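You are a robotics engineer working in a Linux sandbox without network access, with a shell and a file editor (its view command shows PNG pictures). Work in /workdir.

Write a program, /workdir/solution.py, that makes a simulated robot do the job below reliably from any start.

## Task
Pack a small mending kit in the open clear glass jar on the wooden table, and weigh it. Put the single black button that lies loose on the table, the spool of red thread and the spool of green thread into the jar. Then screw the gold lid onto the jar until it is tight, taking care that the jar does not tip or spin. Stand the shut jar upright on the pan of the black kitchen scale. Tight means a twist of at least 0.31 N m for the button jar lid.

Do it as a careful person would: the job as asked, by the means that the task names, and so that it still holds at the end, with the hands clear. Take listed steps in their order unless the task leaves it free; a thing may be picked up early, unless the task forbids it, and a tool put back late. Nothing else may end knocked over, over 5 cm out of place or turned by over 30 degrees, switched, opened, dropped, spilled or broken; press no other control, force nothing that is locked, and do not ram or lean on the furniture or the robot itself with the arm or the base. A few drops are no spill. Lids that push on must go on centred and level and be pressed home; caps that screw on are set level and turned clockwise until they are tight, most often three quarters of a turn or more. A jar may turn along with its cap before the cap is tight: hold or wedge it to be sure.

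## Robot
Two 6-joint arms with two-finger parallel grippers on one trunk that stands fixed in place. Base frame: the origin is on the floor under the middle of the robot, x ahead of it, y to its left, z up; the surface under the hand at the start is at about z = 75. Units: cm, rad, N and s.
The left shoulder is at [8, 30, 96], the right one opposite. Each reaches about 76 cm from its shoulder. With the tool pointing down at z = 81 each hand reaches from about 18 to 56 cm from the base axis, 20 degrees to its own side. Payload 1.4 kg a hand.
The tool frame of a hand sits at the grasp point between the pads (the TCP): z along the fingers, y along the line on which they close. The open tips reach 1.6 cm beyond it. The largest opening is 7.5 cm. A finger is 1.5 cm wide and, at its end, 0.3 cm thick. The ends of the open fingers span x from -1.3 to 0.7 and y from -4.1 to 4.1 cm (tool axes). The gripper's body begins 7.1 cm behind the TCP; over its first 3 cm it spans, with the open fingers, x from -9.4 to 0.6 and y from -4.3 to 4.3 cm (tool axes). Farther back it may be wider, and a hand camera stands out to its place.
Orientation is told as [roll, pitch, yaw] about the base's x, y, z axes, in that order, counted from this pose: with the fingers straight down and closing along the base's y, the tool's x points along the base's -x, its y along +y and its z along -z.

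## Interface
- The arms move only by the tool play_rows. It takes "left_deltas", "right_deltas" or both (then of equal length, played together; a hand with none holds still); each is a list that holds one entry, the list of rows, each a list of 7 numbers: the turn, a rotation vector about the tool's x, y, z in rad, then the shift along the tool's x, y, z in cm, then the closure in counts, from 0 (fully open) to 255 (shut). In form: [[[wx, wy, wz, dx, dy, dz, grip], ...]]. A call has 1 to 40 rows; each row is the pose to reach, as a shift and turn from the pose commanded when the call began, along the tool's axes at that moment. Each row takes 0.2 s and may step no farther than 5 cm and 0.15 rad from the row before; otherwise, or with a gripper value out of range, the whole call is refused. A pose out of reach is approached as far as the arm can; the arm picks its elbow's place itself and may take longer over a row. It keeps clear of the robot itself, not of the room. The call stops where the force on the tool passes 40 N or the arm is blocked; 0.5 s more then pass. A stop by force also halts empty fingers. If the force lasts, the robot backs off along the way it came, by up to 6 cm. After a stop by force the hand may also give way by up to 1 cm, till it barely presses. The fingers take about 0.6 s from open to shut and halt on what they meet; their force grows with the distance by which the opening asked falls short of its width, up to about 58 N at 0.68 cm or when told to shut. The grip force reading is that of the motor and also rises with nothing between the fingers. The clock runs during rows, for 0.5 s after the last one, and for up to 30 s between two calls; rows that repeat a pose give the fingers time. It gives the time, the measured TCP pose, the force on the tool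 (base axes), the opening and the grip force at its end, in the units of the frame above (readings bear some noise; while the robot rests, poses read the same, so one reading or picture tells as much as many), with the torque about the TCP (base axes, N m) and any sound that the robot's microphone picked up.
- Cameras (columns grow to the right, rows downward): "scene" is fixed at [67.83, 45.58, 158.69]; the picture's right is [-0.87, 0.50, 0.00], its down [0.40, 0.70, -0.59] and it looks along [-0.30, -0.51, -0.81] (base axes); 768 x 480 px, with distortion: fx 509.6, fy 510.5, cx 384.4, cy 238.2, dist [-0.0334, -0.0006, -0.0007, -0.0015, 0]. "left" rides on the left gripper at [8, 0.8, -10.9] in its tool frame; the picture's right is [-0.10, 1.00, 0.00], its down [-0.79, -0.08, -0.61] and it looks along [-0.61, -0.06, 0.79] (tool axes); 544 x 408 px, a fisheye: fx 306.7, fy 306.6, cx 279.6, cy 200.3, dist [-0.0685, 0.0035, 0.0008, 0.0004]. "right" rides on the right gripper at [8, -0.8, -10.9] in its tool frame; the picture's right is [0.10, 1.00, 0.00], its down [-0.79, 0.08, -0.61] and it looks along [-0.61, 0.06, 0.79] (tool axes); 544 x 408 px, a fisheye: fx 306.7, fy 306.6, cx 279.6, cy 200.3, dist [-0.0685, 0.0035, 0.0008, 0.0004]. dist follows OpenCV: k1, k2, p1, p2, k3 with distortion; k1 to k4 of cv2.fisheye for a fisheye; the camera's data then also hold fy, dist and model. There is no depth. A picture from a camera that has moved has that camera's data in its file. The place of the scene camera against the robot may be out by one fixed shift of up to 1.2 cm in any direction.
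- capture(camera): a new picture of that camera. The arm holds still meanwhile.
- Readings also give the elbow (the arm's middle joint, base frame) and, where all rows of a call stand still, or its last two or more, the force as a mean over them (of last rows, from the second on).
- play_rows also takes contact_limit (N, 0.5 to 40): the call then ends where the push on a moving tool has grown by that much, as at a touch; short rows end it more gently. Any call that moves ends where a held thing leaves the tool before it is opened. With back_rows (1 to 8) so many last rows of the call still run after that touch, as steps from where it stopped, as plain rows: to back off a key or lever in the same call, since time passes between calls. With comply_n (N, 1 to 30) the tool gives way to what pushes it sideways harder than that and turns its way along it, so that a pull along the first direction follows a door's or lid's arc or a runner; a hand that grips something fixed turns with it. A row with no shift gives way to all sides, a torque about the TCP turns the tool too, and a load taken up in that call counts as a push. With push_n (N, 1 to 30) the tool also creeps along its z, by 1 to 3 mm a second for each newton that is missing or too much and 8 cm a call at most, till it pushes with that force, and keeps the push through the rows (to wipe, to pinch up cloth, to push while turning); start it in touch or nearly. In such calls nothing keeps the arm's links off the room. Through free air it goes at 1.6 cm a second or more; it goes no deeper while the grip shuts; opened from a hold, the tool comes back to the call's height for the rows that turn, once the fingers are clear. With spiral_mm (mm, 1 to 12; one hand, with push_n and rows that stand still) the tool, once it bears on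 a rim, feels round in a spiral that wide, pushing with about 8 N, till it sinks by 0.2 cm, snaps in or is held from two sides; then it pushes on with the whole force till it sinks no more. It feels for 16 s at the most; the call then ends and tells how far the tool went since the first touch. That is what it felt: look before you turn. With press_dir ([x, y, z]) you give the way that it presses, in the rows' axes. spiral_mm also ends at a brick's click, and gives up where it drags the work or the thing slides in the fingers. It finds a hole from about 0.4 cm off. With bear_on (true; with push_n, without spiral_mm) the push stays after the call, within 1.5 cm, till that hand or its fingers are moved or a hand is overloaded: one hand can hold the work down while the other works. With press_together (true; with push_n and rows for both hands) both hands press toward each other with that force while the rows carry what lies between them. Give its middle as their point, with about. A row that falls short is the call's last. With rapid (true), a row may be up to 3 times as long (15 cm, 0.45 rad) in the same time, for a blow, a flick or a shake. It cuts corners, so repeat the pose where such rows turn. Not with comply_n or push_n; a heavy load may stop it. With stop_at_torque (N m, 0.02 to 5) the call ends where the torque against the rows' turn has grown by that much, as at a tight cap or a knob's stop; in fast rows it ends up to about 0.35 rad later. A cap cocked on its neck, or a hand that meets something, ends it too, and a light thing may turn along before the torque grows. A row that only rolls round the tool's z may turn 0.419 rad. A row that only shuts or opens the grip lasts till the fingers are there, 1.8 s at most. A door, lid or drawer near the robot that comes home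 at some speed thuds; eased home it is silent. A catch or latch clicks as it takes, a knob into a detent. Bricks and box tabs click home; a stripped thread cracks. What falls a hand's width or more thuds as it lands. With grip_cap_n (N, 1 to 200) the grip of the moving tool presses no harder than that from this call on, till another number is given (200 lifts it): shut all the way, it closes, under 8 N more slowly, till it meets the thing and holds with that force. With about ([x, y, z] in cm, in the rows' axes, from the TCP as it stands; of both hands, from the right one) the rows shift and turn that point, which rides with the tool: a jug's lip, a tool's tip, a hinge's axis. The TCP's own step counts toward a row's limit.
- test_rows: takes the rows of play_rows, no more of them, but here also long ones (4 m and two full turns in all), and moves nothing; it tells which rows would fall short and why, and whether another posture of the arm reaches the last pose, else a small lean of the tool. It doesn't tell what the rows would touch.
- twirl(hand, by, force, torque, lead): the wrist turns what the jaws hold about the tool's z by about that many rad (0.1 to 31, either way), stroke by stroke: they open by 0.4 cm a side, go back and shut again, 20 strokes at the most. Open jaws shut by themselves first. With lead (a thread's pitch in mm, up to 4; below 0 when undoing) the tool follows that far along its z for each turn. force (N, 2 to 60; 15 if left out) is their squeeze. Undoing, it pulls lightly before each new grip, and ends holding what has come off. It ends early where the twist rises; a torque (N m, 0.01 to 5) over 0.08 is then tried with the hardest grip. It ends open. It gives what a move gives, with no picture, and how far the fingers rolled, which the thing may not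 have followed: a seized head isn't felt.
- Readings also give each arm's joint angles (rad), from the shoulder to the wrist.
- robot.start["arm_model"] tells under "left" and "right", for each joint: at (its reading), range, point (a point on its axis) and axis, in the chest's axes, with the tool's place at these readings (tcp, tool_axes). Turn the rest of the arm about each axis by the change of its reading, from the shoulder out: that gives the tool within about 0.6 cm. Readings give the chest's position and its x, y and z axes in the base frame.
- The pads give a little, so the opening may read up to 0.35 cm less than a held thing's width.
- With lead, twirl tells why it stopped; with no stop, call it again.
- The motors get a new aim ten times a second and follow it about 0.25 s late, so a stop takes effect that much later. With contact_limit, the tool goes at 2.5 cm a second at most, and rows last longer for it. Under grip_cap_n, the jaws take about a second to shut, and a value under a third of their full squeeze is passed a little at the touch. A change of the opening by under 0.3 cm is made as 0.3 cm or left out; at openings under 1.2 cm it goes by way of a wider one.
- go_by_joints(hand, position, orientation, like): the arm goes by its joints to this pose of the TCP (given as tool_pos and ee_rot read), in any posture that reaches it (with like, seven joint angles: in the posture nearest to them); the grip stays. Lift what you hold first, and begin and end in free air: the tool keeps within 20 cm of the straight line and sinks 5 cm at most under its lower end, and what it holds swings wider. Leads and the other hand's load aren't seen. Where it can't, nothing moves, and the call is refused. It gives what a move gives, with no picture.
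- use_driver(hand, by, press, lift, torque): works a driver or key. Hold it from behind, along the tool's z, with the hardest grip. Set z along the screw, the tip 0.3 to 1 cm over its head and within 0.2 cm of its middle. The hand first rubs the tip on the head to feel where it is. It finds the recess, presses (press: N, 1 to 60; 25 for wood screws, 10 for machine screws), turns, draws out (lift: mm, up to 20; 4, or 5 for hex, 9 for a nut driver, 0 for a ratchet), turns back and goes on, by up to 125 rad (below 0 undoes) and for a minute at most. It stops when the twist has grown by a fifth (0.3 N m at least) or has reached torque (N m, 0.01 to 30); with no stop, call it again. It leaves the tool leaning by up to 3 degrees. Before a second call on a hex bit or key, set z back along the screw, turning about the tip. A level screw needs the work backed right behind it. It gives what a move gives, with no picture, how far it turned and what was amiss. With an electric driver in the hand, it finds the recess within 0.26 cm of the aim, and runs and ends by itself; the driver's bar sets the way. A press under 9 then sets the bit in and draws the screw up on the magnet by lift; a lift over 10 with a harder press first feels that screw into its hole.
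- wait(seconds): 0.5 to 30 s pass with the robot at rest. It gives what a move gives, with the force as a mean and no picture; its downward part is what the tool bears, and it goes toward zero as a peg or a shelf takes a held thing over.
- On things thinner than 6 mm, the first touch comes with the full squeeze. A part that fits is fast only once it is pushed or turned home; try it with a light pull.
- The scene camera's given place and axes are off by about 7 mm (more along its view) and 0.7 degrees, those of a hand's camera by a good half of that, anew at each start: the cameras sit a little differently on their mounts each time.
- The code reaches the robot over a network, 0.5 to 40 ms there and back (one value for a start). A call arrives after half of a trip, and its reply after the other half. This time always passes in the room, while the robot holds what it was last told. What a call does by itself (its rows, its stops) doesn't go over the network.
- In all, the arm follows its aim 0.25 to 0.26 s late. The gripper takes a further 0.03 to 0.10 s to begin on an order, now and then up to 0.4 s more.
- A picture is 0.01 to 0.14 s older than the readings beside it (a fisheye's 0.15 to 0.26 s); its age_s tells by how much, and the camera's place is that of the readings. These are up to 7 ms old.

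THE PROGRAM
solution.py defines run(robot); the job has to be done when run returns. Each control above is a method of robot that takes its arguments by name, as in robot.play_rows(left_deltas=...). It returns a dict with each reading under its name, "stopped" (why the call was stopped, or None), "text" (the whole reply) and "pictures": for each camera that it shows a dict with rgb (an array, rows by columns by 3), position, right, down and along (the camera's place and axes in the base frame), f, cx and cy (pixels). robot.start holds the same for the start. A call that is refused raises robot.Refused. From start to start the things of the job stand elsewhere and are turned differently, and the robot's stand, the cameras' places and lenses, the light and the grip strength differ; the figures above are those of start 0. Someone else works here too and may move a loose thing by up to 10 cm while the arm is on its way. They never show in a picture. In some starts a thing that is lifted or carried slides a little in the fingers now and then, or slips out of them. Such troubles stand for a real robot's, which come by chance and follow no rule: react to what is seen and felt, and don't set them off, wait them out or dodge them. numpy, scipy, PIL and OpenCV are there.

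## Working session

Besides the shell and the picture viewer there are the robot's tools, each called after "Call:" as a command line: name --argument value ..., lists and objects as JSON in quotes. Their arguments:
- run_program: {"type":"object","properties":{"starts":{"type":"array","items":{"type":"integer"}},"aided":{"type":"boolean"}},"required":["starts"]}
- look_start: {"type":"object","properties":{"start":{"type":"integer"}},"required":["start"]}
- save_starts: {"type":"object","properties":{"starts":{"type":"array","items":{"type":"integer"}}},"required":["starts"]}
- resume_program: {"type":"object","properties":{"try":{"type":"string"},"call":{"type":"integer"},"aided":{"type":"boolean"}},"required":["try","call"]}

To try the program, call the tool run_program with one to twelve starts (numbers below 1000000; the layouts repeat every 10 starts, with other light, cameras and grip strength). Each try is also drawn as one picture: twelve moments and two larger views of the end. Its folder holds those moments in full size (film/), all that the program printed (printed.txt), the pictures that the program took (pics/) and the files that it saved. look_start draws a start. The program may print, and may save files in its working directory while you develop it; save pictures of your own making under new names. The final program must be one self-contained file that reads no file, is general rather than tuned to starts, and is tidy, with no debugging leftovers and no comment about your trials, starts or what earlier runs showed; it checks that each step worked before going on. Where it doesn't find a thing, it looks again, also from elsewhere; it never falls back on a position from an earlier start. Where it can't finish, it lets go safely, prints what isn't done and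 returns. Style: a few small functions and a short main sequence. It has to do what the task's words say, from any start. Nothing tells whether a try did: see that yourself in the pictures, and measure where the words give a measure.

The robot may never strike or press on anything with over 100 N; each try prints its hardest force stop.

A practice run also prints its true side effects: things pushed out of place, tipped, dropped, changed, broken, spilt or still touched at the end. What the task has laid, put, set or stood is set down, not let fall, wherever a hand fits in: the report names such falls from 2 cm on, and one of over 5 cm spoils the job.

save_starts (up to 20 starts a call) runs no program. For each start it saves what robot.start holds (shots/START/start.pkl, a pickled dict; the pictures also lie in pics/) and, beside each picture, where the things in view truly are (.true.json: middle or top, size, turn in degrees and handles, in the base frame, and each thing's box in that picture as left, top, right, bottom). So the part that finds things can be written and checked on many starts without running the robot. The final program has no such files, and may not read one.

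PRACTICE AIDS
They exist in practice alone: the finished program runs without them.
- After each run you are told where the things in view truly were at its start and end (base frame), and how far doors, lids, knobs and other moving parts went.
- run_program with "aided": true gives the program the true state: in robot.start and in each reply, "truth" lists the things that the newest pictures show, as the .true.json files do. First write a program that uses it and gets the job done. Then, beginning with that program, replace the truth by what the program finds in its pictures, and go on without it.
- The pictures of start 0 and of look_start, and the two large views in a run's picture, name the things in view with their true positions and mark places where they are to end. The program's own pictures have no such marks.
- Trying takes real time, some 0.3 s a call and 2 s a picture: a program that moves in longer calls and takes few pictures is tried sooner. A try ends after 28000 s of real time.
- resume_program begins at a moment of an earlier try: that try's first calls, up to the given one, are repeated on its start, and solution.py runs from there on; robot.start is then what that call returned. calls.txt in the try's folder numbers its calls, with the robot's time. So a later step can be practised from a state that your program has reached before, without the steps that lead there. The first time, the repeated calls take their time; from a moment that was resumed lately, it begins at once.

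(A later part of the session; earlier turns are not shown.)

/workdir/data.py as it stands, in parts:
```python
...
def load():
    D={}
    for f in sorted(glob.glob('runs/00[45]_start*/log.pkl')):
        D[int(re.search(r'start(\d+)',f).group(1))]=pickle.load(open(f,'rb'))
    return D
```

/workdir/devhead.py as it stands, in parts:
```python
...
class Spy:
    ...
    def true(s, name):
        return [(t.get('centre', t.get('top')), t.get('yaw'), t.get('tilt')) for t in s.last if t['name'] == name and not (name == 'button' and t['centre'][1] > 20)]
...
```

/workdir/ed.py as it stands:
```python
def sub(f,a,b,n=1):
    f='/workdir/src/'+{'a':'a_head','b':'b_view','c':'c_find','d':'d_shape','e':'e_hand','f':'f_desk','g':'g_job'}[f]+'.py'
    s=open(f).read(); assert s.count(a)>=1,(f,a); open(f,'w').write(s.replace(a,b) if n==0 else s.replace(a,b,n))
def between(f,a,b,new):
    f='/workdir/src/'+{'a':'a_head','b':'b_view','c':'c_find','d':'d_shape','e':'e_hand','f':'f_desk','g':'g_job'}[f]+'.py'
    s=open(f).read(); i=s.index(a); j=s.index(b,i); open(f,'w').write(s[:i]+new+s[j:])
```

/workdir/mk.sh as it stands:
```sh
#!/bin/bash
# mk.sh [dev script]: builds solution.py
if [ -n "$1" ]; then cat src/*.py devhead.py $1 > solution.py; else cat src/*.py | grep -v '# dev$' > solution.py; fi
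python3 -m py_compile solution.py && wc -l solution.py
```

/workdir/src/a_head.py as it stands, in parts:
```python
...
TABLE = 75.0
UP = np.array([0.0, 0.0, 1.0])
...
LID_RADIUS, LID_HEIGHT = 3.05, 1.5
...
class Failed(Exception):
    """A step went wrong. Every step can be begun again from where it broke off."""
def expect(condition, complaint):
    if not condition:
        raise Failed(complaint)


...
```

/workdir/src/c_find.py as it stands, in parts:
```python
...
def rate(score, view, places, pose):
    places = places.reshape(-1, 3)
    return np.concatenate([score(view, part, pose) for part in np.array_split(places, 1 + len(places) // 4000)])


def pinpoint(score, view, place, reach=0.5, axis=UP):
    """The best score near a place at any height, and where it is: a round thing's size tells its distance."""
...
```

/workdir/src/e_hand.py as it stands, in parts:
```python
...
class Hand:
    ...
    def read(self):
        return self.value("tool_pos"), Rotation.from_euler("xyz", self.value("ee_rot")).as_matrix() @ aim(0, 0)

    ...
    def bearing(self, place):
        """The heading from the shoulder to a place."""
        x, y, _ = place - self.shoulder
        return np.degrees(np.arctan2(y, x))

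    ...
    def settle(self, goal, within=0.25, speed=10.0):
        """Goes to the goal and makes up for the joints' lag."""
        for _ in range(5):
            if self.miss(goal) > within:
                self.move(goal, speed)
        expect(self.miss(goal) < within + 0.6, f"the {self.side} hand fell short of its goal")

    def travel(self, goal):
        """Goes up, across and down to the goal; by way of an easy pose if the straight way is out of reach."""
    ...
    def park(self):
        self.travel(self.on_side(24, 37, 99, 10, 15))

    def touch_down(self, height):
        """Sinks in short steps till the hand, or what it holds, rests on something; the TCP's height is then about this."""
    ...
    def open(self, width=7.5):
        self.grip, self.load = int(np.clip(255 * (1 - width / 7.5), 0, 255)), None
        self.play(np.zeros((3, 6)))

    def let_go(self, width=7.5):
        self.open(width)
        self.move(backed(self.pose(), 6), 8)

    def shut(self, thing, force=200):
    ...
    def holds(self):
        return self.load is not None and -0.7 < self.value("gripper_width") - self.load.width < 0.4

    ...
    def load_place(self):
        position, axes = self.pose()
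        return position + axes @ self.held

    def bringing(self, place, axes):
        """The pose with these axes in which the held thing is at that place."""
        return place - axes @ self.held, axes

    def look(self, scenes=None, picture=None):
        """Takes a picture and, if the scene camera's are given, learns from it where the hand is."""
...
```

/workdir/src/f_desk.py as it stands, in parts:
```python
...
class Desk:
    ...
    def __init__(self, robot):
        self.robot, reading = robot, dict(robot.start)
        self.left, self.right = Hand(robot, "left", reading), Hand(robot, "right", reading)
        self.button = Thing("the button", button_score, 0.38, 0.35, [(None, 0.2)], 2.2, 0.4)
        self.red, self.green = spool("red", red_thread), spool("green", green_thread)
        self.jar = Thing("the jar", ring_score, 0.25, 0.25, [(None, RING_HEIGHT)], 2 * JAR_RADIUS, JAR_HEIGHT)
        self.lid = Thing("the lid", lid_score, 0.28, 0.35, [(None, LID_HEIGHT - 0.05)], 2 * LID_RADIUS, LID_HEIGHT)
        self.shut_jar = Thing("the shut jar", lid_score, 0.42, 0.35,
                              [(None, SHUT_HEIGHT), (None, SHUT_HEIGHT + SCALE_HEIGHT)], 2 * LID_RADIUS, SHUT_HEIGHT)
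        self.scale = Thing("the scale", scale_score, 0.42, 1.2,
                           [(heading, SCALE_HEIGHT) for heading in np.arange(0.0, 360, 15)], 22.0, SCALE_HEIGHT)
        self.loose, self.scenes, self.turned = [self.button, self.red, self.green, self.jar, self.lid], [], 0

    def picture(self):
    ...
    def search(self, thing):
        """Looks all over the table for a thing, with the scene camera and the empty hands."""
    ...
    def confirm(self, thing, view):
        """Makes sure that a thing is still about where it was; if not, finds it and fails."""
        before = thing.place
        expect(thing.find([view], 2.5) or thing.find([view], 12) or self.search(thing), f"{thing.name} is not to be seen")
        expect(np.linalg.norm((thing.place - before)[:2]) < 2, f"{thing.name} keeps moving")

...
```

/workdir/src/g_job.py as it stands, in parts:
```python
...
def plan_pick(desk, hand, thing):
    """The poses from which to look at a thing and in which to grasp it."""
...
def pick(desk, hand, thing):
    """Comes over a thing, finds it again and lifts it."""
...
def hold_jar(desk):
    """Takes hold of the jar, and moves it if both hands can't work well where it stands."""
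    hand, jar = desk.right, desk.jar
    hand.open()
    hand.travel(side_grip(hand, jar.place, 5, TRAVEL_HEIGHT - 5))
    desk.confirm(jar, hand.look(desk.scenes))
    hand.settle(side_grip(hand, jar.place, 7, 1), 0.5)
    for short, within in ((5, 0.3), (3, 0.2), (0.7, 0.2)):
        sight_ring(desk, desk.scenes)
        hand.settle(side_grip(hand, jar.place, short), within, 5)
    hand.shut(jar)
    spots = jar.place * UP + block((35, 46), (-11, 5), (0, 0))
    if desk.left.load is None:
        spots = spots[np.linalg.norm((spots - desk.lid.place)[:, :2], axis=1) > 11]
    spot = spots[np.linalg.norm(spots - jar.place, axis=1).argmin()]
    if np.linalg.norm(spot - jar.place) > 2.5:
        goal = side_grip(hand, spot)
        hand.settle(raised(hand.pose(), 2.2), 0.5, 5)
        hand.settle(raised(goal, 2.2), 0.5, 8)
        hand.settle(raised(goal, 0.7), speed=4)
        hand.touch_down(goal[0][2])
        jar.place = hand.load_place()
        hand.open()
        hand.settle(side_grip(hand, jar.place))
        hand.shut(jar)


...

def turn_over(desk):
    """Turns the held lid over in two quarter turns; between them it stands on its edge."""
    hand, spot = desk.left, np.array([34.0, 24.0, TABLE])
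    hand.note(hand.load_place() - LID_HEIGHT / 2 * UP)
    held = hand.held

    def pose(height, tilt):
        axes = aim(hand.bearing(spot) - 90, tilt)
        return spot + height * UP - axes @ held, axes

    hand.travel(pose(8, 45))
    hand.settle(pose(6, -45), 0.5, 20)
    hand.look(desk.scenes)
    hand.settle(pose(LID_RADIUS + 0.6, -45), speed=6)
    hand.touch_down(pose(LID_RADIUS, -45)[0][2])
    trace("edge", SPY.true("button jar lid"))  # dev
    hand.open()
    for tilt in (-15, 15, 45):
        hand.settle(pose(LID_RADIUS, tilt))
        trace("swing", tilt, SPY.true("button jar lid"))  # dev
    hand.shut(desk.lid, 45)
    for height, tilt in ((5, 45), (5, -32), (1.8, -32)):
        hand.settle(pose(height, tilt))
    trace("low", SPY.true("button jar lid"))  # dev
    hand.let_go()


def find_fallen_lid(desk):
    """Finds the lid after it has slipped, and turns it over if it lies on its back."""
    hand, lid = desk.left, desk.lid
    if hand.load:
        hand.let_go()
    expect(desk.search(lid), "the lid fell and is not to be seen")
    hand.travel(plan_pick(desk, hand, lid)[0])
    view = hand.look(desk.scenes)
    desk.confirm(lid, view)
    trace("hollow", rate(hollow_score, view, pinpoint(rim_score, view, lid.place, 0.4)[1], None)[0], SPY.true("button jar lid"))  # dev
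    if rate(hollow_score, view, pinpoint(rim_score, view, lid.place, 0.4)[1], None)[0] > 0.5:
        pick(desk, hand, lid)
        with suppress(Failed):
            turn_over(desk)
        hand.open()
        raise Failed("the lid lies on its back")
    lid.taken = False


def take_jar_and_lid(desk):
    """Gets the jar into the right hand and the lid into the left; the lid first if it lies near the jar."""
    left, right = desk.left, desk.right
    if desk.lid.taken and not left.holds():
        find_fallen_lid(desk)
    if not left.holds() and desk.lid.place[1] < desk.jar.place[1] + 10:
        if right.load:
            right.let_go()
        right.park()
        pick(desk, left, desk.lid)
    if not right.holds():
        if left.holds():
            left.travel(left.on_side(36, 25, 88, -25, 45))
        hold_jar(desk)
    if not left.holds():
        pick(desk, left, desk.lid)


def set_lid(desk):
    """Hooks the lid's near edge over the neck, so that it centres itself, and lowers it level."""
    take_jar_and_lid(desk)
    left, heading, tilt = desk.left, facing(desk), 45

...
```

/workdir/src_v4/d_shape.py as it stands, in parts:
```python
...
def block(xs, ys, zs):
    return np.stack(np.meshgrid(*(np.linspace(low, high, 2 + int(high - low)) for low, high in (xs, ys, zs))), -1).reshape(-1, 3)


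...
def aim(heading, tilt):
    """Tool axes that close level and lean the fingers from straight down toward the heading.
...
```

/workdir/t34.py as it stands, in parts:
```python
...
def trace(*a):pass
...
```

View /workdir/runs/033_start100/film.png

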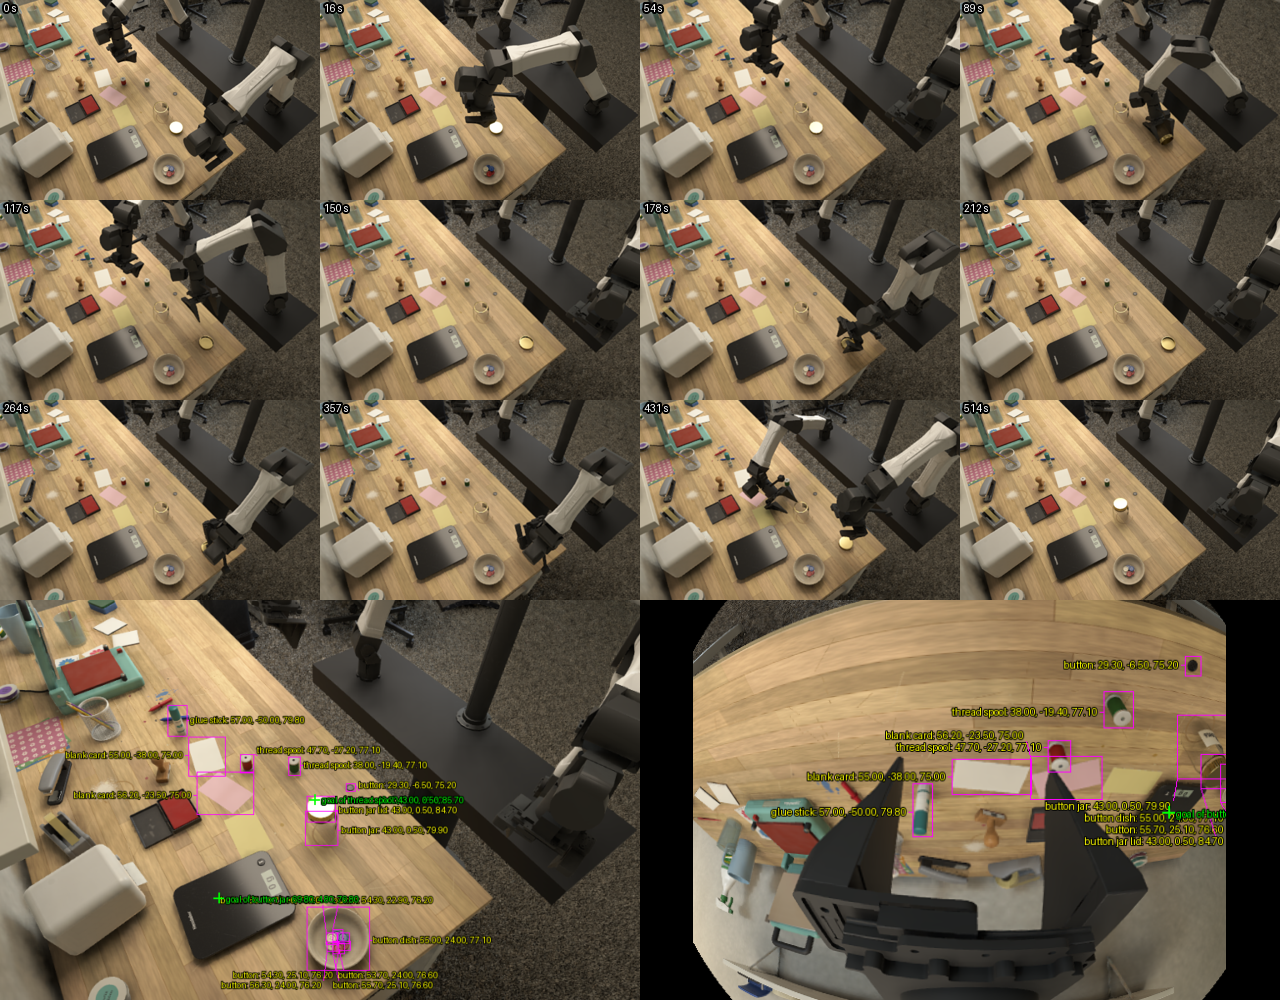

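View /workdir/runs/033_start103/film.png

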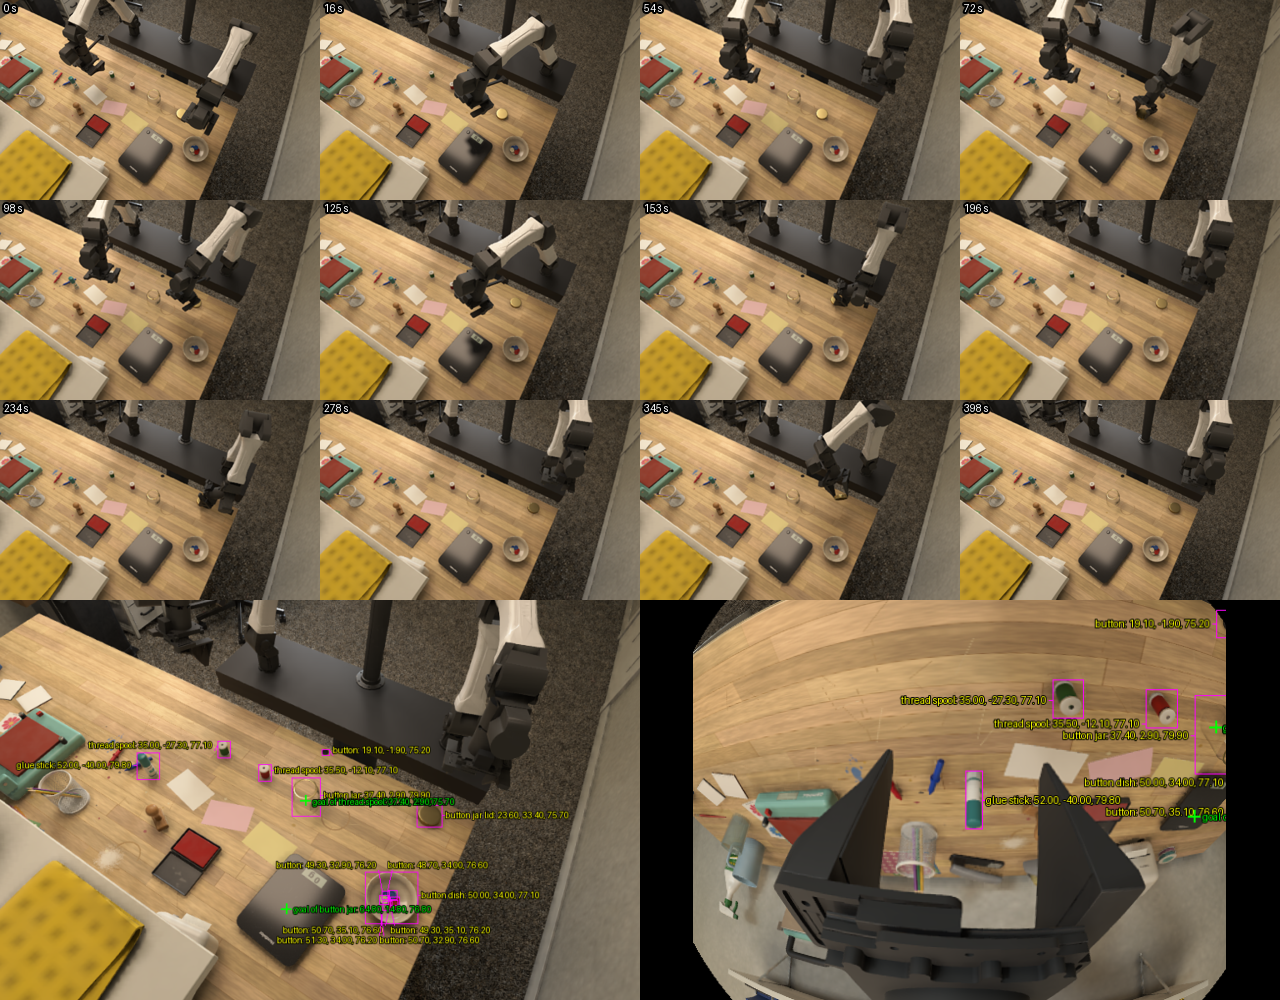

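```bash
cd /workdir && python3 - <<'EOF'
import pickle,numpy as np
np.set_printoptions(precision=2,suppress=True,linewidth=200)
L=pickle.load(open('runs/033_start103/log.pkl','rb'))
for i in range(40,54):
    r=L[i]['r']
    if 'left_tool_pos' in r: print(i+1,r['left_tool_pos'],r['left_ee_rot'],'elbow',r['left_elbow'],r['left_joint angles'])
EOF
grep -l "leant\|hardest press" runs/*/trace.txt | head -30
```

```text
41 [36.71, 20.03, 76.32] [0.0, -0.761, -0.264] elbow [16.51, 26.4, 120.8] [0.332, 0.353, 0.0, 2.714, -0.686, 1.618, 0.049]
42 [36.34, 20.18, 77.86] [0.002, -0.744, -0.266] elbow [14.1, 27.2, 121.6] [0.33, 0.253, 0.0, 2.71, -0.564, 1.618, 0.049]
43 [36.29, 20.2, 89.92] [0.002, -0.742, -0.266] elbow [2.48, 31.19, 121.8] [0.33, -0.22, 0.0, 2.489, 0.133, 1.614, 0.047]
44 [33.85, 21.93, 91.64] [-0.078, -0.806, -1.71] elbow [14.49, 30.2, 121.59] [-0.019, 0.248, 0.0, 1.892, 1.271, 0.798, -1.873]
45 [34.11, 22.15, 84.94] [-0.075, -0.794, -1.728] elbow [17.6, 30.2, 120.6] [-0.019, 0.372, 0.0, 2.016, 1.03, 0.813, -1.888]
46 [34.92, 21.11, 81.84] [-0.014, 0.778, -1.78] elbow [21.21, 16.31, 114.9] [0.731, 0.773, 0.0, 1.817, 1.025, 2.215, -0.881]
47 [35.03, 21.15, 82.06] [-0.005, 0.792, -1.777] elbow [21.21, 16.31, 114.9] [0.733, 0.775, 0.0, 1.812, 1.031, 2.231, -0.874]
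48 [35.01, 21.12, 82.18] [-0.014, 0.799, -1.785] elbow [21.2, 16.2, 114.8] [0.737, 0.778, 0.0, 1.806, 1.042, 2.232, -0.874]
49 [34.86, 21.3, 82.09] [-0.026, 0.803, -1.796] elbow [21.2, 16.2, 114.8] [0.737, 0.78, 0.0, 1.815, 1.04, 2.234, -0.876]
50 [34.74, 21.38, 81.87] [-0.031, 0.808, -1.797] elbow [21.39, 16.11, 114.61] [0.737, 0.789, 0.0, 1.815, 1.04, 2.234, -0.871]
52 [35.01, 20.62, 81.86] [0.016, 0.787, -1.775] elbow [21.0, 15.99, 114.82] [0.749, 0.777, 0.0, 1.815, 1.014, 2.232, -0.871]
54 [35.46, 20.51, 87.13] [0.037, -0.242, -0.307] elbow [12.21, 27.9, 121.99] [0.332, 0.173, 0.0, 2.068, 0.66, 1.614, 0.024]
runs/033_start103/trace.txt
```

```bash
cd /workdir && ls -d runs/0{19,2[0-9],3[0-3]}_* | wc -l; for f in $(grep -l "left the tool" runs/*/trace.txt runs/*/printed.txt); do echo $f; grep -n -B3 "left the tool" $f | grep -v " match \| fix " | cut -c1-170 | head -12; done
```

```text
63
runs/019_start0/trace.txt
25-#39 t67 touch right -0.13 2 [-2.40 -2.20 8.60]
26-#40 t70 shut right 2.04 21.20
27-#42 t72 choose 0.00 [37.73 15.35]
28:#43 t74 ! stopped in row 6 (right hand): the held thing left the tool; the commanded pose is now the measured one
29:#43 t74 FAILED the right hand stopped (stopped in row 6 (right hand): the held thing left the tool; the commanded pose is now the measured one)
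--
178-#323 t439 shut left 5.96 57.70
179-#323 t439 STEP stand the jar on the scale
180-#328 t448 find the scale 0.69 [69.18 3.96 76.80] -6.11 25
181:#331 t456 ! stopped in row 11 (left hand): the held thing left the tool; the commanded pose is now the measured one
182:#331 t456 FAILED the left hand stopped (stopped in row 11 (left hand): the held thing left the tool; the commanded pose is now the measured one)
runs/019_start8/trace.txt
144-#302 t400 FAILED the left hand fell short of its goal
145-#311 t412 FAILED the left hand fell short of its goal
146-#319 t420 lid 0.53 [-3.34 -0.30 0.20] 11.00
147:#321 t426 ! stopped in row 5 (left hand): the held thing left the tool; the commanded pose is now the measured one
148:#321 t426 FAILED the left hand stopped (stopped in row 5 (left hand): the held thing left the tool; the commanded pose is now the measured one)
runs/023_start10/trace.txt
26-#39 t67 touch right -0.14 2 [-1.50 -1.20 7.50]
27-#40 t70 shut right 2.05 21.90
28-#42 t71 choose 0.00 [40.33 15.02]
29:#44 t76 ! stopped in row 7 (right hand): the held thing left the tool; the commanded pose is now the measured one
30:#44 t76 FAILED the right hand stopped (stopped in row 7 (right hand): the held thing left the tool; the commanded pose is now the measured one)
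runs/029_start138/trace.txt
189-#311 t400 shut left 6.00 58.00
190-#311 t400 STEP stand the jar on the scale
191-#316 t409 find the scale 0.72 [61.31 14.09 76.80] -6.11 12
192:#320 t416 ! stopped in row 8 (left hand): the held thing left the tool; the commanded pose is now the measured one
193:#320 t416 FAILED the left hand stopped (stopped in row 8 (left hand): the held thing left the tool; the commanded pose is now the measured one)
runs/012_start6/printed.txt
30-  stroke [  0.35   0.61 -14.02] dev [0.22 0.17 0.01] F [ 0.2 -2.8 -0.6] T [-0.09 -0.07  0.34] RT [-0.06, 0.04, -0.32]
31-  stroke [  1.1    1.66 -28.71] dev [0.32 0.49 0.01] F [-0.1 -0.8  0.2] T [-0.11  0.23  0.56] RT [0.11, 0.06, -0.62]
32-  stroke [  3.34   1.5  -46.02] dev [0.26 0.77 0.04] F [-2.3  0.7  0.3] T [-0.01 -0.02 -0.01] RT [0.08, -0.04, 0.02]
33:  ! 123 play_rows stopped in row 4 (left hand): the held thing left the tool; the commanded pose is now the measured one ['stopped in row 4 (left hand): the held thing
runs/013_start6/printed.txt
16-   [0.   0.21 0.02] 0.12/0.12 [ 0.07  0.26 -0.02] 0.35/0.41 -237.0 [ 0.2   0.16 -0.01] 0.60/0.64 -246.0 [ 0.3   0.19 -0.03] 0.57/0.65 -251.0 [ 0.72  0.18 -0.  ] 1.02/1
17-   0.44 [-0.39  1.17  1.53] [([36.8, 5.6, 84.5], -164.0, 3)] [([37.0, 5.7, 80.0], 87.0, 3)]
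18-grip #145 t=180 p=[38.    5.51 84.07] miss=[ 0.01  0.   -0.13 -0.08  0.22  0.13] F=[-0.3 -0.1 -1.7] T=[-0.04  0.04  0.01] w=7.19 ff=0.1
19:  ! 149 play_rows stopped in row 4 (right hand): the held thing left the tool; the commanded pose is now the measured one ['stopped in row 4 (right hand): the held thi
runs/020_start0/printed.txt
1-327 [43.2, 1.38, 84.67] 5.96 58.3 None [([42.8, 1.5, 79.9], 0)]
2-329 [42.28, 2.18, 86.12] 5.96 57.7 None [([41.6, 2.5, 81.3], 4)]
3-330 [43.11, 1.66, 87.84] 5.96 58.4 None [([42.7, 1.9, 83.0], 1)]
4:331 [57.58, 3.19, 92.08] 0.0 44.5 stopped in row 11 (left hand): the held thing left the tool; the commanded pose is now the measured one [([52.8, 2.5, 79.9], 0)]
```

```bash
cd /workdir && cat > /tmp/e2.py <<'EOF'
import sys; sys.path.insert(0,'/workdir')
from ed import *
between('g','def turn_over(desk):','def take_jar_and_lid(desk):','''def lies_on_back(desk):
    """Finds the lid again after it has slipped, and tells whether it has landed on its back."""
    hand, lid = desk.left, desk.lid
    if hand.load:
        hand.let_go()
    expect(desk.search(lid), "the lid fell and is not to be seen")
    hand.travel(plan_pick(desk, hand, lid)[0])
    view = hand.look(desk.scenes)
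    desk.confirm(lid, view)
    hand.park()
    trace("hollow", rate(hollow_score, view, pinpoint(rim_score, view, lid.place, 0.4)[1], None)[0], SPY.true("button jar lid"))  # dev
    return rate(hollow_score, view, pinpoint(rim_score, view, lid.place, 0.4)[1], None)[0] > 0.5


def turn_over(desk):
    """Turns the held lid over in two quarter turns; between them it stands on its edge."""
    hand, spot = desk.left, np.array([34.0, 24.0, TABLE])
    heading = hand.bearing(spot) - 90
    hand.held = hand.held - LID_HEIGHT / 2 * UP @ hand.taken_at[1]
    for height, tilt in ((8, 45), (6, -45), (LID_RADIUS + 0.6, -45)):
        hand.travel(hand.bringing(spot + height * UP, aim(heading, tilt)))
    hand.touch_down(hand.bringing(spot + LID_RADIUS * UP, aim(heading, -45))[0][2])
    trace("edge", SPY.true("button jar lid"))  # dev
    middle = hand.load_place()
    hand.open()
    for tilt in (-15, 15, 45):
        hand.settle((middle, aim(heading, tilt)))
    hand.shut(desk.lid, 45)
    for height, tilt in ((5, 45), (5, -32), (2.5, -32)):
        hand.settle((spot + height * UP, aim(heading, tilt)))
    trace("low", SPY.true("button jar lid"))  # dev
    hand.let_go()


''')
sub('g','''        find_fallen_lid(desk)
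''','''        desk.lid_on_back, desk.lid.taken = lies_on_back(desk), False
''')
sub('g','''    if not left.holds():
        pick(desk, left, desk.lid)


def set_lid''','''    if not left.holds():
        pick(desk, left, desk.lid)
    if desk.lid_on_back:
        turn_over(desk)
        raise Failed("the lid lay on its back")


def set_lid''')
sub('g','block((35, 46), (-11, 5), (0, 0))','block((35, 46), (-11, -9 if desk.lid_on_back else 5), (0, 0))')
sub('f','''        self.loose, self.scenes, self.turned = [self.button, self.red, self.green, self.jar, self.lid], [], 0
''','''        self.loose = [self.button, self.red, self.green, self.jar, self.lid]
        self.scenes, self.turned, self.lid_on_back = [], 0, False
''')
EOF
python3 /tmp/e2.py
cat > x4.py <<'EOF'

# rehearsal: the lid is laid on its back first
_set_lid, ONCE = set_lid, []
def set_lid(desk):
    if not ONCE:
        ONCE.append(1); desk.lid_on_back = True
    _set_lid(desk)
EOF
./mk.sh x4.py
```

```text
1223 solution.py
```

Call:
run_program --starts '[103,104,107,109]' --aided true

```text
start 103: the program ran to its end; ended at 1099 s after 732 calls; force stops 0; side effects: none; picture: runs/034_start103/film.png
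truly, at the start (base frame, cm): button middle [19.1, -1.9, 75.2], turned -65.0 degrees; button jar middle [37.2, 3.3, 79.9], turned -161.0 degrees; thread spool middle [35.5, -12.1, 77.1], turned -161.0 degrees; thread spool middle [35.0, -27.3, 77.1], turned -86.0 degrees; kitchen scale pan top [64.8, 14.8, 76.8], turned -96.0 degrees; button middle [48.7, 34.0, 76.6], turned 116.0 degrees; button middle [49.3, 32.9, 76.2], turned -69.0 degrees; button jar lid middle [36.0, 20.0, 75.7], turned -180.0 degrees; button middle [48.7, 34.0, 75.9], turned 180.0 degrees; button dish middle [50.0, 34.0, 77.1], turned -180.0 degrees; blank card middle [50.0, -28.0, 75.0], turned -102.0 degrees; button middle [49.3, 35.1, 76.2], turned 5.0 degrees; button middle [50.7, 32.9, 76.6], turned 42.0 degrees; button middle [50.7, 35.1, 76.6], turned 79.0 degrees; glue stick middle [52.0, -40.0, 79.8], turned -180.0 degrees; button middle [51.3, 34.0, 76.2], turned -32.0 degrees
truly, at the end (base frame, cm): button middle [39.6, -10.3, 75.6], turned -118.0 degrees; button jar middle [37.5, -10.2, 79.9], turned 146.0 degrees; thread spool middle [37.4, -10.5, 77.7], turned 142.0 degrees; thread spool middle [36.9, -10.1, 82.0], turned -101.0 degrees; kitchen scale pan top [64.8, 14.8, 76.8], turned -96.0 degrees; button jar lid middle [36.5, 29.2, 75.7], turned -158.0 degrees; button middle [48.7, 34.0, 76.6], turned 116.0 degrees; button middle [49.3, 35.1, 76.2], turned 5.0 degrees; button middle [49.3, 32.9, 76.2], turned -69.0 degrees; glue stick middle [52.0, -40.0, 79.8], turned -180.0 degrees; button dish middle [50.0, 34.0, 77.1], turned -180.0 degrees; button middle [50.7, 35.1, 76.6], turned 79.0 degrees; button middle [50.7, 32.9, 76.6], turned 42.0 degrees; button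 middle [51.3, 34.0, 76.2], turned -32.0 degrees; plotter pen middle [51.7, -46.4, 75.8], turned -103.0 degrees; blank card middle [50.0, -28.0, 75.0], turned -102.0 degrees
truly, parts that move: kitchen scale tare button slides from 0 (shut) to 2 (open) mm: -0 at the start, -0 to -0 on the way, -0 at the end
Stopped: something is in the hand's way. Not done: set the lid on the jar; screw it tight; stand the jar on the scale.

start 104: the program ran to its end; ended at 655 s after 440 calls; force stops 2, the hardest at 60 N; side effects: none; picture: runs/034_start104/film.png
truly, at the start (base frame, cm): button middle [37.1, -3.4, 75.2], turned -117.0 degrees; button jar middle [40.3, -10.2, 79.9], turned 172.0 degrees; thread spool middle [37.5, -20.5, 77.1], turned 94.0 degrees; thread spool middle [47.5, -20.5, 77.1], turned -18.0 degrees; kitchen scale pan top [69.8, 9.8, 76.8], turned -96.0 degrees; button middle [53.7, 29.0, 76.6], turned 116.0 degrees; button middle [53.7, 29.0, 75.9], turned 180.0 degrees; button middle [54.3, 30.1, 76.2], turned 5.0 degrees; button middle [54.3, 27.9, 76.2], turned -69.0 degrees; button dish middle [55.0, 29.0, 77.1], turned -180.0 degrees; button jar lid middle [41.0, 15.0, 75.7], turned -180.0 degrees; button middle [55.7, 30.1, 76.6], turned 79.0 degrees; button middle [55.7, 27.9, 76.6], turned 42.0 degrees; blank card middle [55.0, -33.0, 75.0], turned -102.0 degrees; button middle [56.3, 29.0, 76.2], turned -32.0 degrees; glue stick middle [57.0, -45.0, 79.8], turned -180.0 degrees
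truly, at the end (base frame, cm): button middle [40.8, -11.8, 75.6], turned 171.0 degrees; button jar middle [40.3, -10.9, 79.9], turned 155.0 degrees; thread spool middle [42.1, -10.8, 77.9], turned 137.0 degrees; thread spool middle [39.9, -11.0, 82.0], turned -5.0 degrees; kitchen scale pan top [69.8, 9.8, 76.8], turned -96.0 degrees; button jar lid middle [33.1, 20.7, 75.7], turned 79.0 degrees; button middle [53.7, 29.0, 76.6], turned 116.0 degrees; button middle [54.3, 30.1, 76.2], turned 5.0 degrees; glue stick middle [57.0, -45.0, 79.8], turned -180.0 degrees; button middle [54.3, 27.9, 76.2], turned -69.0 degrees; button dish middle [55.0, 29.0, 77.1], turned -180.0 degrees; button middle [55.7, 30.1, 76.6], turned 79.0 degrees; button middle [55.7, 27.9, 76.6], turned 42.0 degrees; blank card middle [55.0, -33.0, 75.0], turned -102.0 degrees; button middle [56.3, 29.0, 76.2], turned -32.0 degrees; plotter pen middle [56.7, -51.4, 75.8], turned -103.0 degrees
truly, parts that move: kitchen scale tare button slides from 0 (shut) to 2 (open) mm: -0 at the start, -0 to -0 on the way, -0 at the end; label printer power button slides from 0 (shut) to 2 (open) mm: -0 at the start, -0 to -0 on the way, -0 at the end
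Stopped: there is nothing under the hand. Not done: set the lid on the jar; screw it tight; stand the jar on the scale.

start 107: the program ran to its end; ended at 840 s after 588 calls; force stops 2, the hardest at 46 N; side effects: none; picture: runs/034_start107/film.png
truly, at the start (base frame, cm): button middle [37.6, -11.6, 75.2], turned 77.0 degrees; button jar middle [37.8, -3.5, 79.9], turned -36.0 degrees; thread spool middle [47.6, -23.9, 77.1], turned 75.0 degrees; thread spool middle [40.9, -33.7, 77.1], turned 75.0 degrees; kitchen scale pan top [74.8, 4.8, 76.8], turned -96.0 degrees; button middle [58.7, 24.0, 76.6], turned 116.0 degrees; button middle [59.3, 25.1, 76.2], turned 5.0 degrees; button dish middle [60.0, 24.0, 77.1], turned -180.0 degrees; button middle [59.3, 22.9, 76.2], turned -69.0 degrees; button jar lid middle [46.0, 10.0, 75.7], turned -180.0 degrees; button middle [60.7, 25.1, 76.6], turned 79.0 degrees; button middle [60.7, 22.9, 76.6], turned 42.0 degrees; blank card middle [60.0, -38.0, 75.0], turned -102.0 degrees; button middle [60.7, 22.9, 75.9], turned -143.0 degrees; button middle [61.3, 24.0, 76.2], turned -32.0 degrees; blank card middle [61.2, -23.5, 75.0], turned -71.0 degrees
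truly, at the end (base frame, cm): 
truly, parts that move: kitchen scale tare button slides from 0 (shut) to 2 (open) mm: -0 at the start, -0 to -0 on the way, -0 at the end; label printer power button slides from 0 (shut) to 2 (open) mm: -0 at the start, -0 to -0 on the way, -0 at the end
Stopped: the left hand fell short of its goal. Not done: set the lid on the jar; screw it tight; stand the jar on the scale.

start 109: the program ran to its end; ended at 735 s after 525 calls; force stops 5, the hardest at 58 N; side effects: none; picture: runs/034_start109/film.png
truly, at the start (base frame, cm): button middle [28.3, 1.9, 75.2], turned -17.0 degrees; button jar middle [47.1, -2.9, 79.9], turned 115.0 degrees; thread spool middle [35.5, -20.1, 77.1], turned 89.0 degrees; thread spool middle [23.1, -26.9, 77.1], turned 86.0 degrees; kitchen scale pan top [69.8, 9.8, 76.8], turned -96.0 degrees; button middle [53.7, 29.0, 76.6], turned 116.0 degrees; button middle [53.7, 29.0, 75.9], turned 180.0 degrees; button middle [54.3, 30.1, 76.2], turned 5.0 degrees; button middle [54.3, 27.9, 76.2], turned -69.0 degrees; button dish middle [55.0, 29.0, 77.1], turned -180.0 degrees; button jar lid middle [41.0, 15.0, 75.7], turned -180.0 degrees; button middle [55.7, 30.1, 76.6], turned 79.0 degrees; button middle [55.7, 27.9, 76.6], turned 42.0 degrees; blank card middle [55.0, -33.0, 75.0], turned -102.0 degrees; button middle [56.3, 29.0, 76.2], turned -32.0 degrees; blank card middle [56.2, -18.5, 75.0], turned -71.0 degrees
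truly, at the end (base frame, cm): button middle [45.0, -10.1, 75.6], turned -60.0 degrees; button jar middle [45.7, -10.3, 79.9], turned 95.0 degrees; thread spool middle [47.2, -10.2, 77.7], turned 84.0 degrees; thread spool middle [45.3, -10.4, 82.0], turned 69.0 degrees; kitchen scale pan top [69.8, 9.8, 76.8], turned -96.0 degrees; button jar lid middle [34.3, 26.5, 75.7], turned 54.0 degrees; button middle [53.7, 29.0, 76.6], turned 116.0 degrees; button dish middle [55.0, 29.0, 77.1], turned -180.0 degrees; button middle [55.7, 30.1, 76.6], turned 79.0 degrees; button middle [55.7, 27.9, 76.6], turned 42.0 degrees; glue stick middle [57.0, -45.0, 79.8], turned -180.0 degrees; blank card middle [55.0, -33.0, 75.0], turned -102.0 degrees; plotter pen middle [56.7, -51.4, 75.8], turned -103.0 degrees
truly, parts that move: kitchen scale tare button slides from 0 (shut) to 2 (open) mm: -0 at the start, -0 to -0 on the way, -0 at the end; label printer power button slides from 0 (shut) to 2 (open) mm: -0 at the start, -0 to -0 on the way, -0 at the end
Stopped: the left hand stopped (stopped in row 1 (left hand): the force on the tool passed its limit at 58 N (the readings are from after the stop); the commanded pose is now the measured one). Not done: set the lid on the jar; screw it tight; stand the jar on the scale.
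```

```bash
cd /workdir && for s in 103 104 107 109; do echo == $s; sed -n '/STEP set the lid/,$p' runs/034_start$s/trace.txt | grep -v ' match \| fix \| choose \|1.50$\| 11$\| ring \| mount\|hardest\| find ' | cut -c1-130 | head -16; done
```

```text
== 103
#115 t162 STEP set the lid on the jar
#132 t186 shut right 6.93 55.40
#142 t199 touch right -0.24 2 [-2.40 0.40 2.00]
#145 t203 shut right 6.93 54.30
#155 t213 sight 0.63 [-0.07 0.26 0.19]
#158 t218 shut left 6.03 43.90
#169 t238 touch left 0.00 2 [-2.30 2.10 3.90]
#169 t238 edge [[[33.90 23.00 78.00] 171.00 91]]
#179 t255 FAILED the fingers missed the lid
#211 t309 hollow 0.89 [[[32.80 18.50 75.70] -103.00 180]]
#226 t329 shut right 6.93 55.10
#236 t338 sight 0.78 [0.06 -0.04 0.11]
#239 t344 shut left 5.96 43.40
#251 t364 touch left -0.46 2 [-2.60 4.60 4.80]
#251 t364 edge [[[33.80 23.20 78.10] 168.00 90]]
#257 t376 shut left 0.00 31.20
== 104
#119 t168 STEP set the lid on the jar
#136 t192 shut right 7.00 54.90
#146 t202 sight 0.67 [0.04 0.04 0.15]
#149 t208 shut left 5.98 42.00
#161 t228 touch left -0.51 2 [-2.40 3.20 4.30]
#161 t228 edge [[[33.00 21.40 78.10] 174.00 91]]
#167 t240 shut left 0.00 28.50
#169 t244 FAILED the fingers missed the lid
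#201 t299 hollow 0.89 [[[32.50 17.40 75.70] -100.00 180]]
#216 t319 shut right 7.11 54.80
#226 t329 sight 0.77 [0.21 0.13 0.25]
#232 t336 ! stopped in row 1 (left hand): the force on the tool passed its limit at 40 N (the readings are from after the stop); t
#232 t336 FAILED the left hand stopped (stopped in row 1 (left hand): the force on the tool passed its limit at 40 N (the readings
#240 t343 sight 0.79 [-0.09 -0.14 0.39]
#246 t352 shut left 5.98 41.60
#256 t369 touch left 0.35 2 [-3.10 3.60 6.50]
== 107
#116 t167 STEP set the lid on the jar
#131 t189 shut right 7.03 53.50
#140 t199 touch right 0.01 2 [-3.40 1.30 1.80]
#145 t205 shut right 7.03 54.20
#155 t216 sight 0.58 [-0.43 0.27 0.77]
#158 t222 shut left 5.92 39.50
#168 t240 touch left 0.26 2 [-2.30 0.80 5.00]
#168 t240 edge [[[31.90 25.00 78.10] 169.00 91]]
#176 t253 shut left 5.95 43.00
#183 t263 low [[[32.20 24.50 76.90] -129.00 166]]
#185 t266 FAILED the lid lay on its back
#217 t320 hollow 0.85 [[[32.20 24.50 76.90] -129.00 166]]
#235 t342 shut right 7.07 53.90
#244 t351 ! roached as far as the arm can: row 1 (row 1: the arm would meet the robot's body; short by 0.3 cm and 0.0 rad)
#245 t352 ! roached as far as the arm can: row 1 (row 1: the arm would meet the robot's body; short by 0.7 cm and 0.0 rad)
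#246 t352 ! roached as far as the arm can: row 1 (row 1: the arm would meet the robot's body; short by 0.7 cm and 0.0 rad)
== 109
#123 t161 STEP set the lid on the jar
#143 t187 shut right 6.97 56.10
#153 t199 touch right -0.24 2 [-3.70 0.90 2.80]
#157 t204 shut right 6.95 56.30
#167 t214 sight 0.60 [-0.20 0.05 0.05]
#171 t220 shut left 5.96 45.20
#180 t237 touch left 0.31 2 [-1.90 1.70 3.30]
#180 t237 edge [[[34.00 23.60 78.10] 167.00 90]]
#188 t251 shut left 0.00 36.80
#190 t254 ! d as far as the arm can: row 4 (row 4: joint 6 at its end (1 is at the shoulder); short by 1.4 cm and 0.0 rad)
#190 t254 FAILED the fingers missed the lid
#222 t308 hollow 0.89 [[[32.80 20.50 75.70] -144.00 180]]
#238 t329 shut right 6.98 56.30
#248 t338 sight 0.78 [-0.10 0.05 0.22]
#252 t343 ! stopped in row 2 (left hand): the force on the tool passed its limit at 48 N (the readings are from after the stop); t
#252 t343 FAILED the left hand stopped (stopped in row 2 (left hand): the force on the tool passed its limit at 48 N (the readings
```

```bash
cd /workdir && cat lg.py; for a in "104 216 247" "109 238 256" "107 235 256"; do set -- $a; echo == $1; awk -v a=$2 -v b=$3 '{n=substr($1,2)+0} n>=a && n<=b' runs/034_start$1/trace.txt | grep -v ' match ' | cut -c1-140 | head -18; done; python3 lg.py 034_start104 222 234 left;  python3 lg.py 034_start109 245 253 left
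```

```text
# lg.py RUN a b side : readings
import sys,pickle,glob,numpy as np
from scipy.spatial.transform import Rotation as Ro
np.set_printoptions(suppress=True,linewidth=220,precision=2)
L=pickle.load(open(glob.glob(f'runs/{sys.argv[1]}')[0]+'/log.pkl','rb'))
for i in range(int(sys.argv[2]),min(len(L),int(sys.argv[3]))+1):
    l=L[i-1]; r=l['r']
    if l['name'] in('capture','test_rows'): print(i,l['name'],l['args'].get('camera',''), r['text'][:150].replace('\n',' ') if l['name']=='test_rows' else ''); continue
    for s in (sys.argv[4:] or [k[:-7] for k in l['args'] if k.endswith('_deltas')]):
        z=Ro.from_euler('xyz',r[s+'_ee_rot']).apply([0,0,-1])
        rows=l['args'].get(s+'_deltas',[[[0]*7]])[0]
        print(i,'t%.0f'%r['t'],s[0],'n%d'%len(rows),np.array(r[s+'_tool_pos']),'h%.0f t%.0f'%(np.degrees(np.arctan2(z[1],z[0])),np.degrees(np.arccos(-z[2]))),'F',np.array(r[s+'_force']),'w',r[s+'_gripper_width'],r['stopped'] or '', 'FALLSHORT' if 'out of reach' in r['text'] else '', 'thud' if 'thud' in r['text'] else '')
== 104
#216 t319 shut right 7.11 54.80
#217 t319 choose 0.14 [-30.60 45.00]
#222 t325 fix left [0.00 0.01 -0.02 0.15 -0.09 0.04] 0.03
#222 t325 find the lid 0.66 [33.62 19.62 76.45] None 2.50
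#223 t325 choose 0.14 [-30.44 45.00]
#226 t329 sight 0.77 [0.21 0.13 0.25]
#226 t329 fix left [0.21 0.13 0.25] 1.31
#232 t336 ! stopped in row 1 (left hand): the force on the tool passed its limit at 40 N (the readings are from after the stop); the command
#232 t336 FAILED the left hand stopped (stopped in row 1 (left hand): the force on the tool passed its limit at 40 N (the readings are from 
#233 t336 choose 0.57 [-60.44 45.00]
#236 t340 fix left [-0.20 -0.19 -0.27 0.02 -0.08 -0.03] 1.45
#236 t340 find the lid 0.78 [33.62 19.91 76.45] None 2.50
#237 t340 choose 0.57 [-60.31 45.00]
#240 t343 sight 0.79 [-0.09 -0.14 0.39]
#240 t343 fix left [-0.09 -0.14 0.39] 1.15
#246 t352 shut left 5.98 41.60
== 109
#238 t329 shut right 6.98 56.30
#239 t329 choose 0.29 [-37.97 45.00]
#244 t335 fix left [0.05 0.16 0.02 -0.09 -0.04 0.19] 0.01
#244 t335 find the lid 0.76 [32.69 21.41 76.45] None 2.50
#245 t335 choose 0.29 [-37.97 45.00]
#248 t338 sight 0.78 [-0.10 0.05 0.22]
#248 t338 fix left [-0.10 0.05 0.22] 1.25
#252 t343 ! stopped in row 2 (left hand): the force on the tool passed its limit at 48 N (the readings are from after the stop); the command
#252 t343 FAILED the left hand stopped (stopped in row 2 (left hand): the force on the tool passed its limit at 48 N (the readings are from 
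#253 t343 choose 0.71 [-67.97 45.00]
#256 t346 fix left [0.13 -0.05 -0.20 -0.35 -0.23 0.26] 1.43
#256 t346 find the lid 0.81 [32.76 21.24 76.45] None 2.50
== 107
#235 t342 shut right 7.07 53.90
#236 t342 choose 0.14 [-22.62 45.00]
#241 t348 fix left [0.03 0.08 0.00 0.05 -0.04 0.14] 0.04
#241 t348 find the lid 0.71 [34.44 23.61 76.45] None 2.50
#242 t348 choose 0.00 [-12.80 45.00]
#244 t351 ! roached as far as the arm can: row 1 (row 1: the arm would meet the robot's body; short by 0.3 cm and 0.0 rad)
#245 t352 ! roached as far as the arm can: row 1 (row 1: the arm would meet the robot's body; short by 0.7 cm and 0.0 rad)
#246 t352 ! roached as far as the arm can: row 1 (row 1: the arm would meet the robot's body; short by 0.7 cm and 0.0 rad)
#247 t353 ! roached as far as the arm can: row 1 (row 1: the arm would meet the robot's body; short by 0.7 cm and 0.0 rad)
#248 t354 ! roached as far as the arm can: row 1 (row 1: the arm would meet the robot's body; short by 0.7 cm and 0.0 rad)
#248 t354 FAILED the left hand fell short of its goal
#249 t354 choose 0.43 [-42.80 45.00]
#252 t358 fix left [0.00 -0.05 -0.01 -0.15 -0.06 -0.02] 0.36
#252 t358 find the lid 0.80 [34.48 23.60 76.45] None 2.50
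#253 t358 choose 0.43 [-43.25 45.00]
#256 t361 sight 0.75 [-0.00 0.27 0.67]
#256 t361 fix left [-0.00 0.27 0.67] 1.17
222 capture left 
223 test_rows  every row is in reach
224 t328 l n7 [32.76 17.06 81.94] h-26 t46 F [-0.3 -0.1  2.5] w 7.48   
225 t329 l n3 [31.78 17.78 79.95] h-26 t45 F [0.2 0.1 3.2] w 7.48   
226 capture left 
227 t331 l n6 [32.23 17.44 76.74] h-27 t45 F [-1.8  1.5  2.5] w 7.48   
228 t332 l n2 [32.25 17.43 76.72] h-26 t45 F [-4.8  6.4 10.3] w 7.48   
229 t333 l n2 [32.26 17.41 76.72] h-26 t45 F [-9.  10.2 16.1] w 7.45   
230 t334 l n2 [32.29 17.39 76.73] h-26 t45 F [-12.5  14.2  21.6] w 7.45   
231 t335 l n2 [32.3  17.37 76.75] h-26 t45 F [-15.3  16.2  21.4] w 7.45   
232 t336 l n6 [32.14 17.12 76.73] h-27 t45 F [1.1 0.9 1.3] w 6.63 stopped in row 1 (left hand): the force on the tool passed its limit at 40 N (the readings are from after the stop); the commanded pose is now the measured one  
233 test_rows  every row is in reach
234 t338 l n9 [32.91 17.14 88.16] h-50 t19 F [-2.1  1.9 -0.8] w 5.98   
245 test_rows  every row is in reach
246 t337 l n6 [32.53 20.18 82.02] h-40 t46 F [-0.4 -1.6  1.8] w 7.49   
247 t338 l n3 [31.73 21.26 80.06] h-39 t46 F [-0.7 -1.5  3.7] w 7.49   
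248 capture left 
249 t340 l n6 [32.23 20.65 76.92] h-40 t46 F [-6.2  5.2 15.1] w 7.45   
250 t341 l n2 [32.29 20.62 76.86] h-39 t46 F [-17.3   6.2  26.2] w 7.42   
251 t342 l n2 [32.32 20.59 76.83] h-39 t45 F [-22.8   7.   29.3] w 7.42   
252 t343 l n2 [32.25 20.61 76.93] h-39 t45 F [-1.5  1.1  4.4] w 7.49 stopped in row 2 (left hand): the force on the tool passed its limit at 48 N (the readings are from after the stop); the commanded pose is now the measured one  
253 test_rows  every row is in reach
```

```bash
cd /workdir && cat > t35.py <<'EOF'
import pickle,glob,numpy as np,re
np.set_printoptions(precision=1,suppress=True,linewidth=200)
for d in sorted(glob.glob('runs/025_*')+glob.glob('runs/029_*')+glob.glob('runs/03[0-2]_*')):
    try: L=pickle.load(open(d+'/log.pkl','rb')); T=open(d+'/trace.txt').read().split('\n')
    except OSError: continue
    ev=[(int(l.split()[0][1:]),l) for l in T if l]
    end=min([n for n,l in ev if 'TOPPLED' in l]+[10**6])
    s=[(n,l) for n,l in ev if ' sight ' in l][0]; sh=[n for n,l in ev if 'shut left' in l][0]
    F=[np.linalg.norm(L[i]['r']['left_force']) for i in range(s[0],sh-1) if 'left_force' in L[i]['r']]
    big=[]
    for i,l in enumerate(L[:end]):
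        if l['name']=='play_rows':
            side=[k[:-7] for k in l['args'] if k.endswith('_deltas')][0]
            f=np.linalg.norm(l['r'][side+'_force'])
            if f>11.5: big.append('%d%s%.0f(%s)'%(i+1,side[0],f,[x.split()[2] for n,x in ev if n>=i+1][0] if ev[-1][0]>=i+1 else 'end'))
    print(d[5:],re.search(r'\[.*\]',s[1]).group(0),np.array(F),' '.join(big[:8]))
EOF
python3 t35.py
```

```text
025_start20 [-0.06 0.17 0.15] [3.9 3.1] 
025_start21 [0.20 -0.04 -0.34] [5.9 2.5] 39r12(touch)
025_start22 [-0.20 0.24 0.69] [3.6 2.5] 
025_start23 [-0.20 0.18 0.37] [2.6 1.6] 
025_start24 [-0.02 -0.01 -0.22] [2.7 3.7] 260l13(touch)
025_start25 [0.13 -0.10 -0.52] [4.  3.1 4.8] 41r12(touch)
025_start26 [0.09 -0.09 -0.12] [4.6 2.9] 
025_start27 [0.21 0.02 -0.32] [11.1  4.7] 291l12(touch) 297l15(touch)
025_start28 [-0.02 0.06 -0.11] [2.2 2.5] 54r12(!) 56r12(fix)
025_start29 [0.09 0.02 -0.16] [3.8 2.7] 253l14(carry)
029_start106 [-0.04 0.23 0.07] [2.8 3.4] 278l12(carry)
029_start108 [0.01 0.09 -0.41] [3.  3.5 1.8 3.2] 
029_start115 [-0.36 0.22 0.65] [1.  4.2] 155l12(lid) 276l12(find)
029_start122 [-0.31 0.17 0.63] [3.2 2.4 1. ] 
029_start123 [-0.46 0.20 0.37] [2.5 3.5] 
029_start127 [-0.26 0.27 0.55] [3.4 5.5 4.5] 21r13(fix) 249l12(touch)
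029_start128 [-0.12 -0.14 -0.55] [2.6 2.4] 
029_start135 [-0.29 0.04 -0.31] [4.2 4.1] 
029_start138 [-0.67 0.04 0.71] [3.3 3.9] 
029_start153 [0.02 0.12 -0.61] [3.6 1.8] 46r13(fix)
030_start101 [-0.10 0.14 0.24] [6.4 5.5] 41r12(touch)
030_start109 [-0.17 0.02 0.08] [6.5 3.1] 
030_start112 [-0.16 0.02 -0.04] [4.5 5.2] 63r12(touch)
030_start125 [-0.24 0.12 0.41] [5.1 4. ] 258l12(TOPPLED)
030_start138 [-0.42 -0.07 0.50] [3.  2.5] 
030_start147 [-0.14 0.16 0.06] [4.  4.1 2.4] 40r14(touch)
031_start101 [-0.04 0.04 0.20] [3.9 2.4] 
031_start109 [-0.12 -0.07 -0.03] [4.5 4.9] 
031_start116 [-0.23 -0.02 0.30] [3.4 3.8] 41r13(touch)
031_start125 [-0.28 0.06 0.40] [2.9 3.5] 
031_start138 [-0.36 0.02 0.67] [4.1 1.3] 
031_start147 [-0.09 0.15 0.01] [4.2 3.4 2.7] 
032_start101 [-0.14 0.14 0.23] [3.9 2.6] 41r14(touch) 42r13(shut)
032_start116 [-0.33 0.03 0.34] [5.8 3.7 3.2 0.5] 
032_start147 [-0.12 0.07 0.05] [4.1 3.3] 
```

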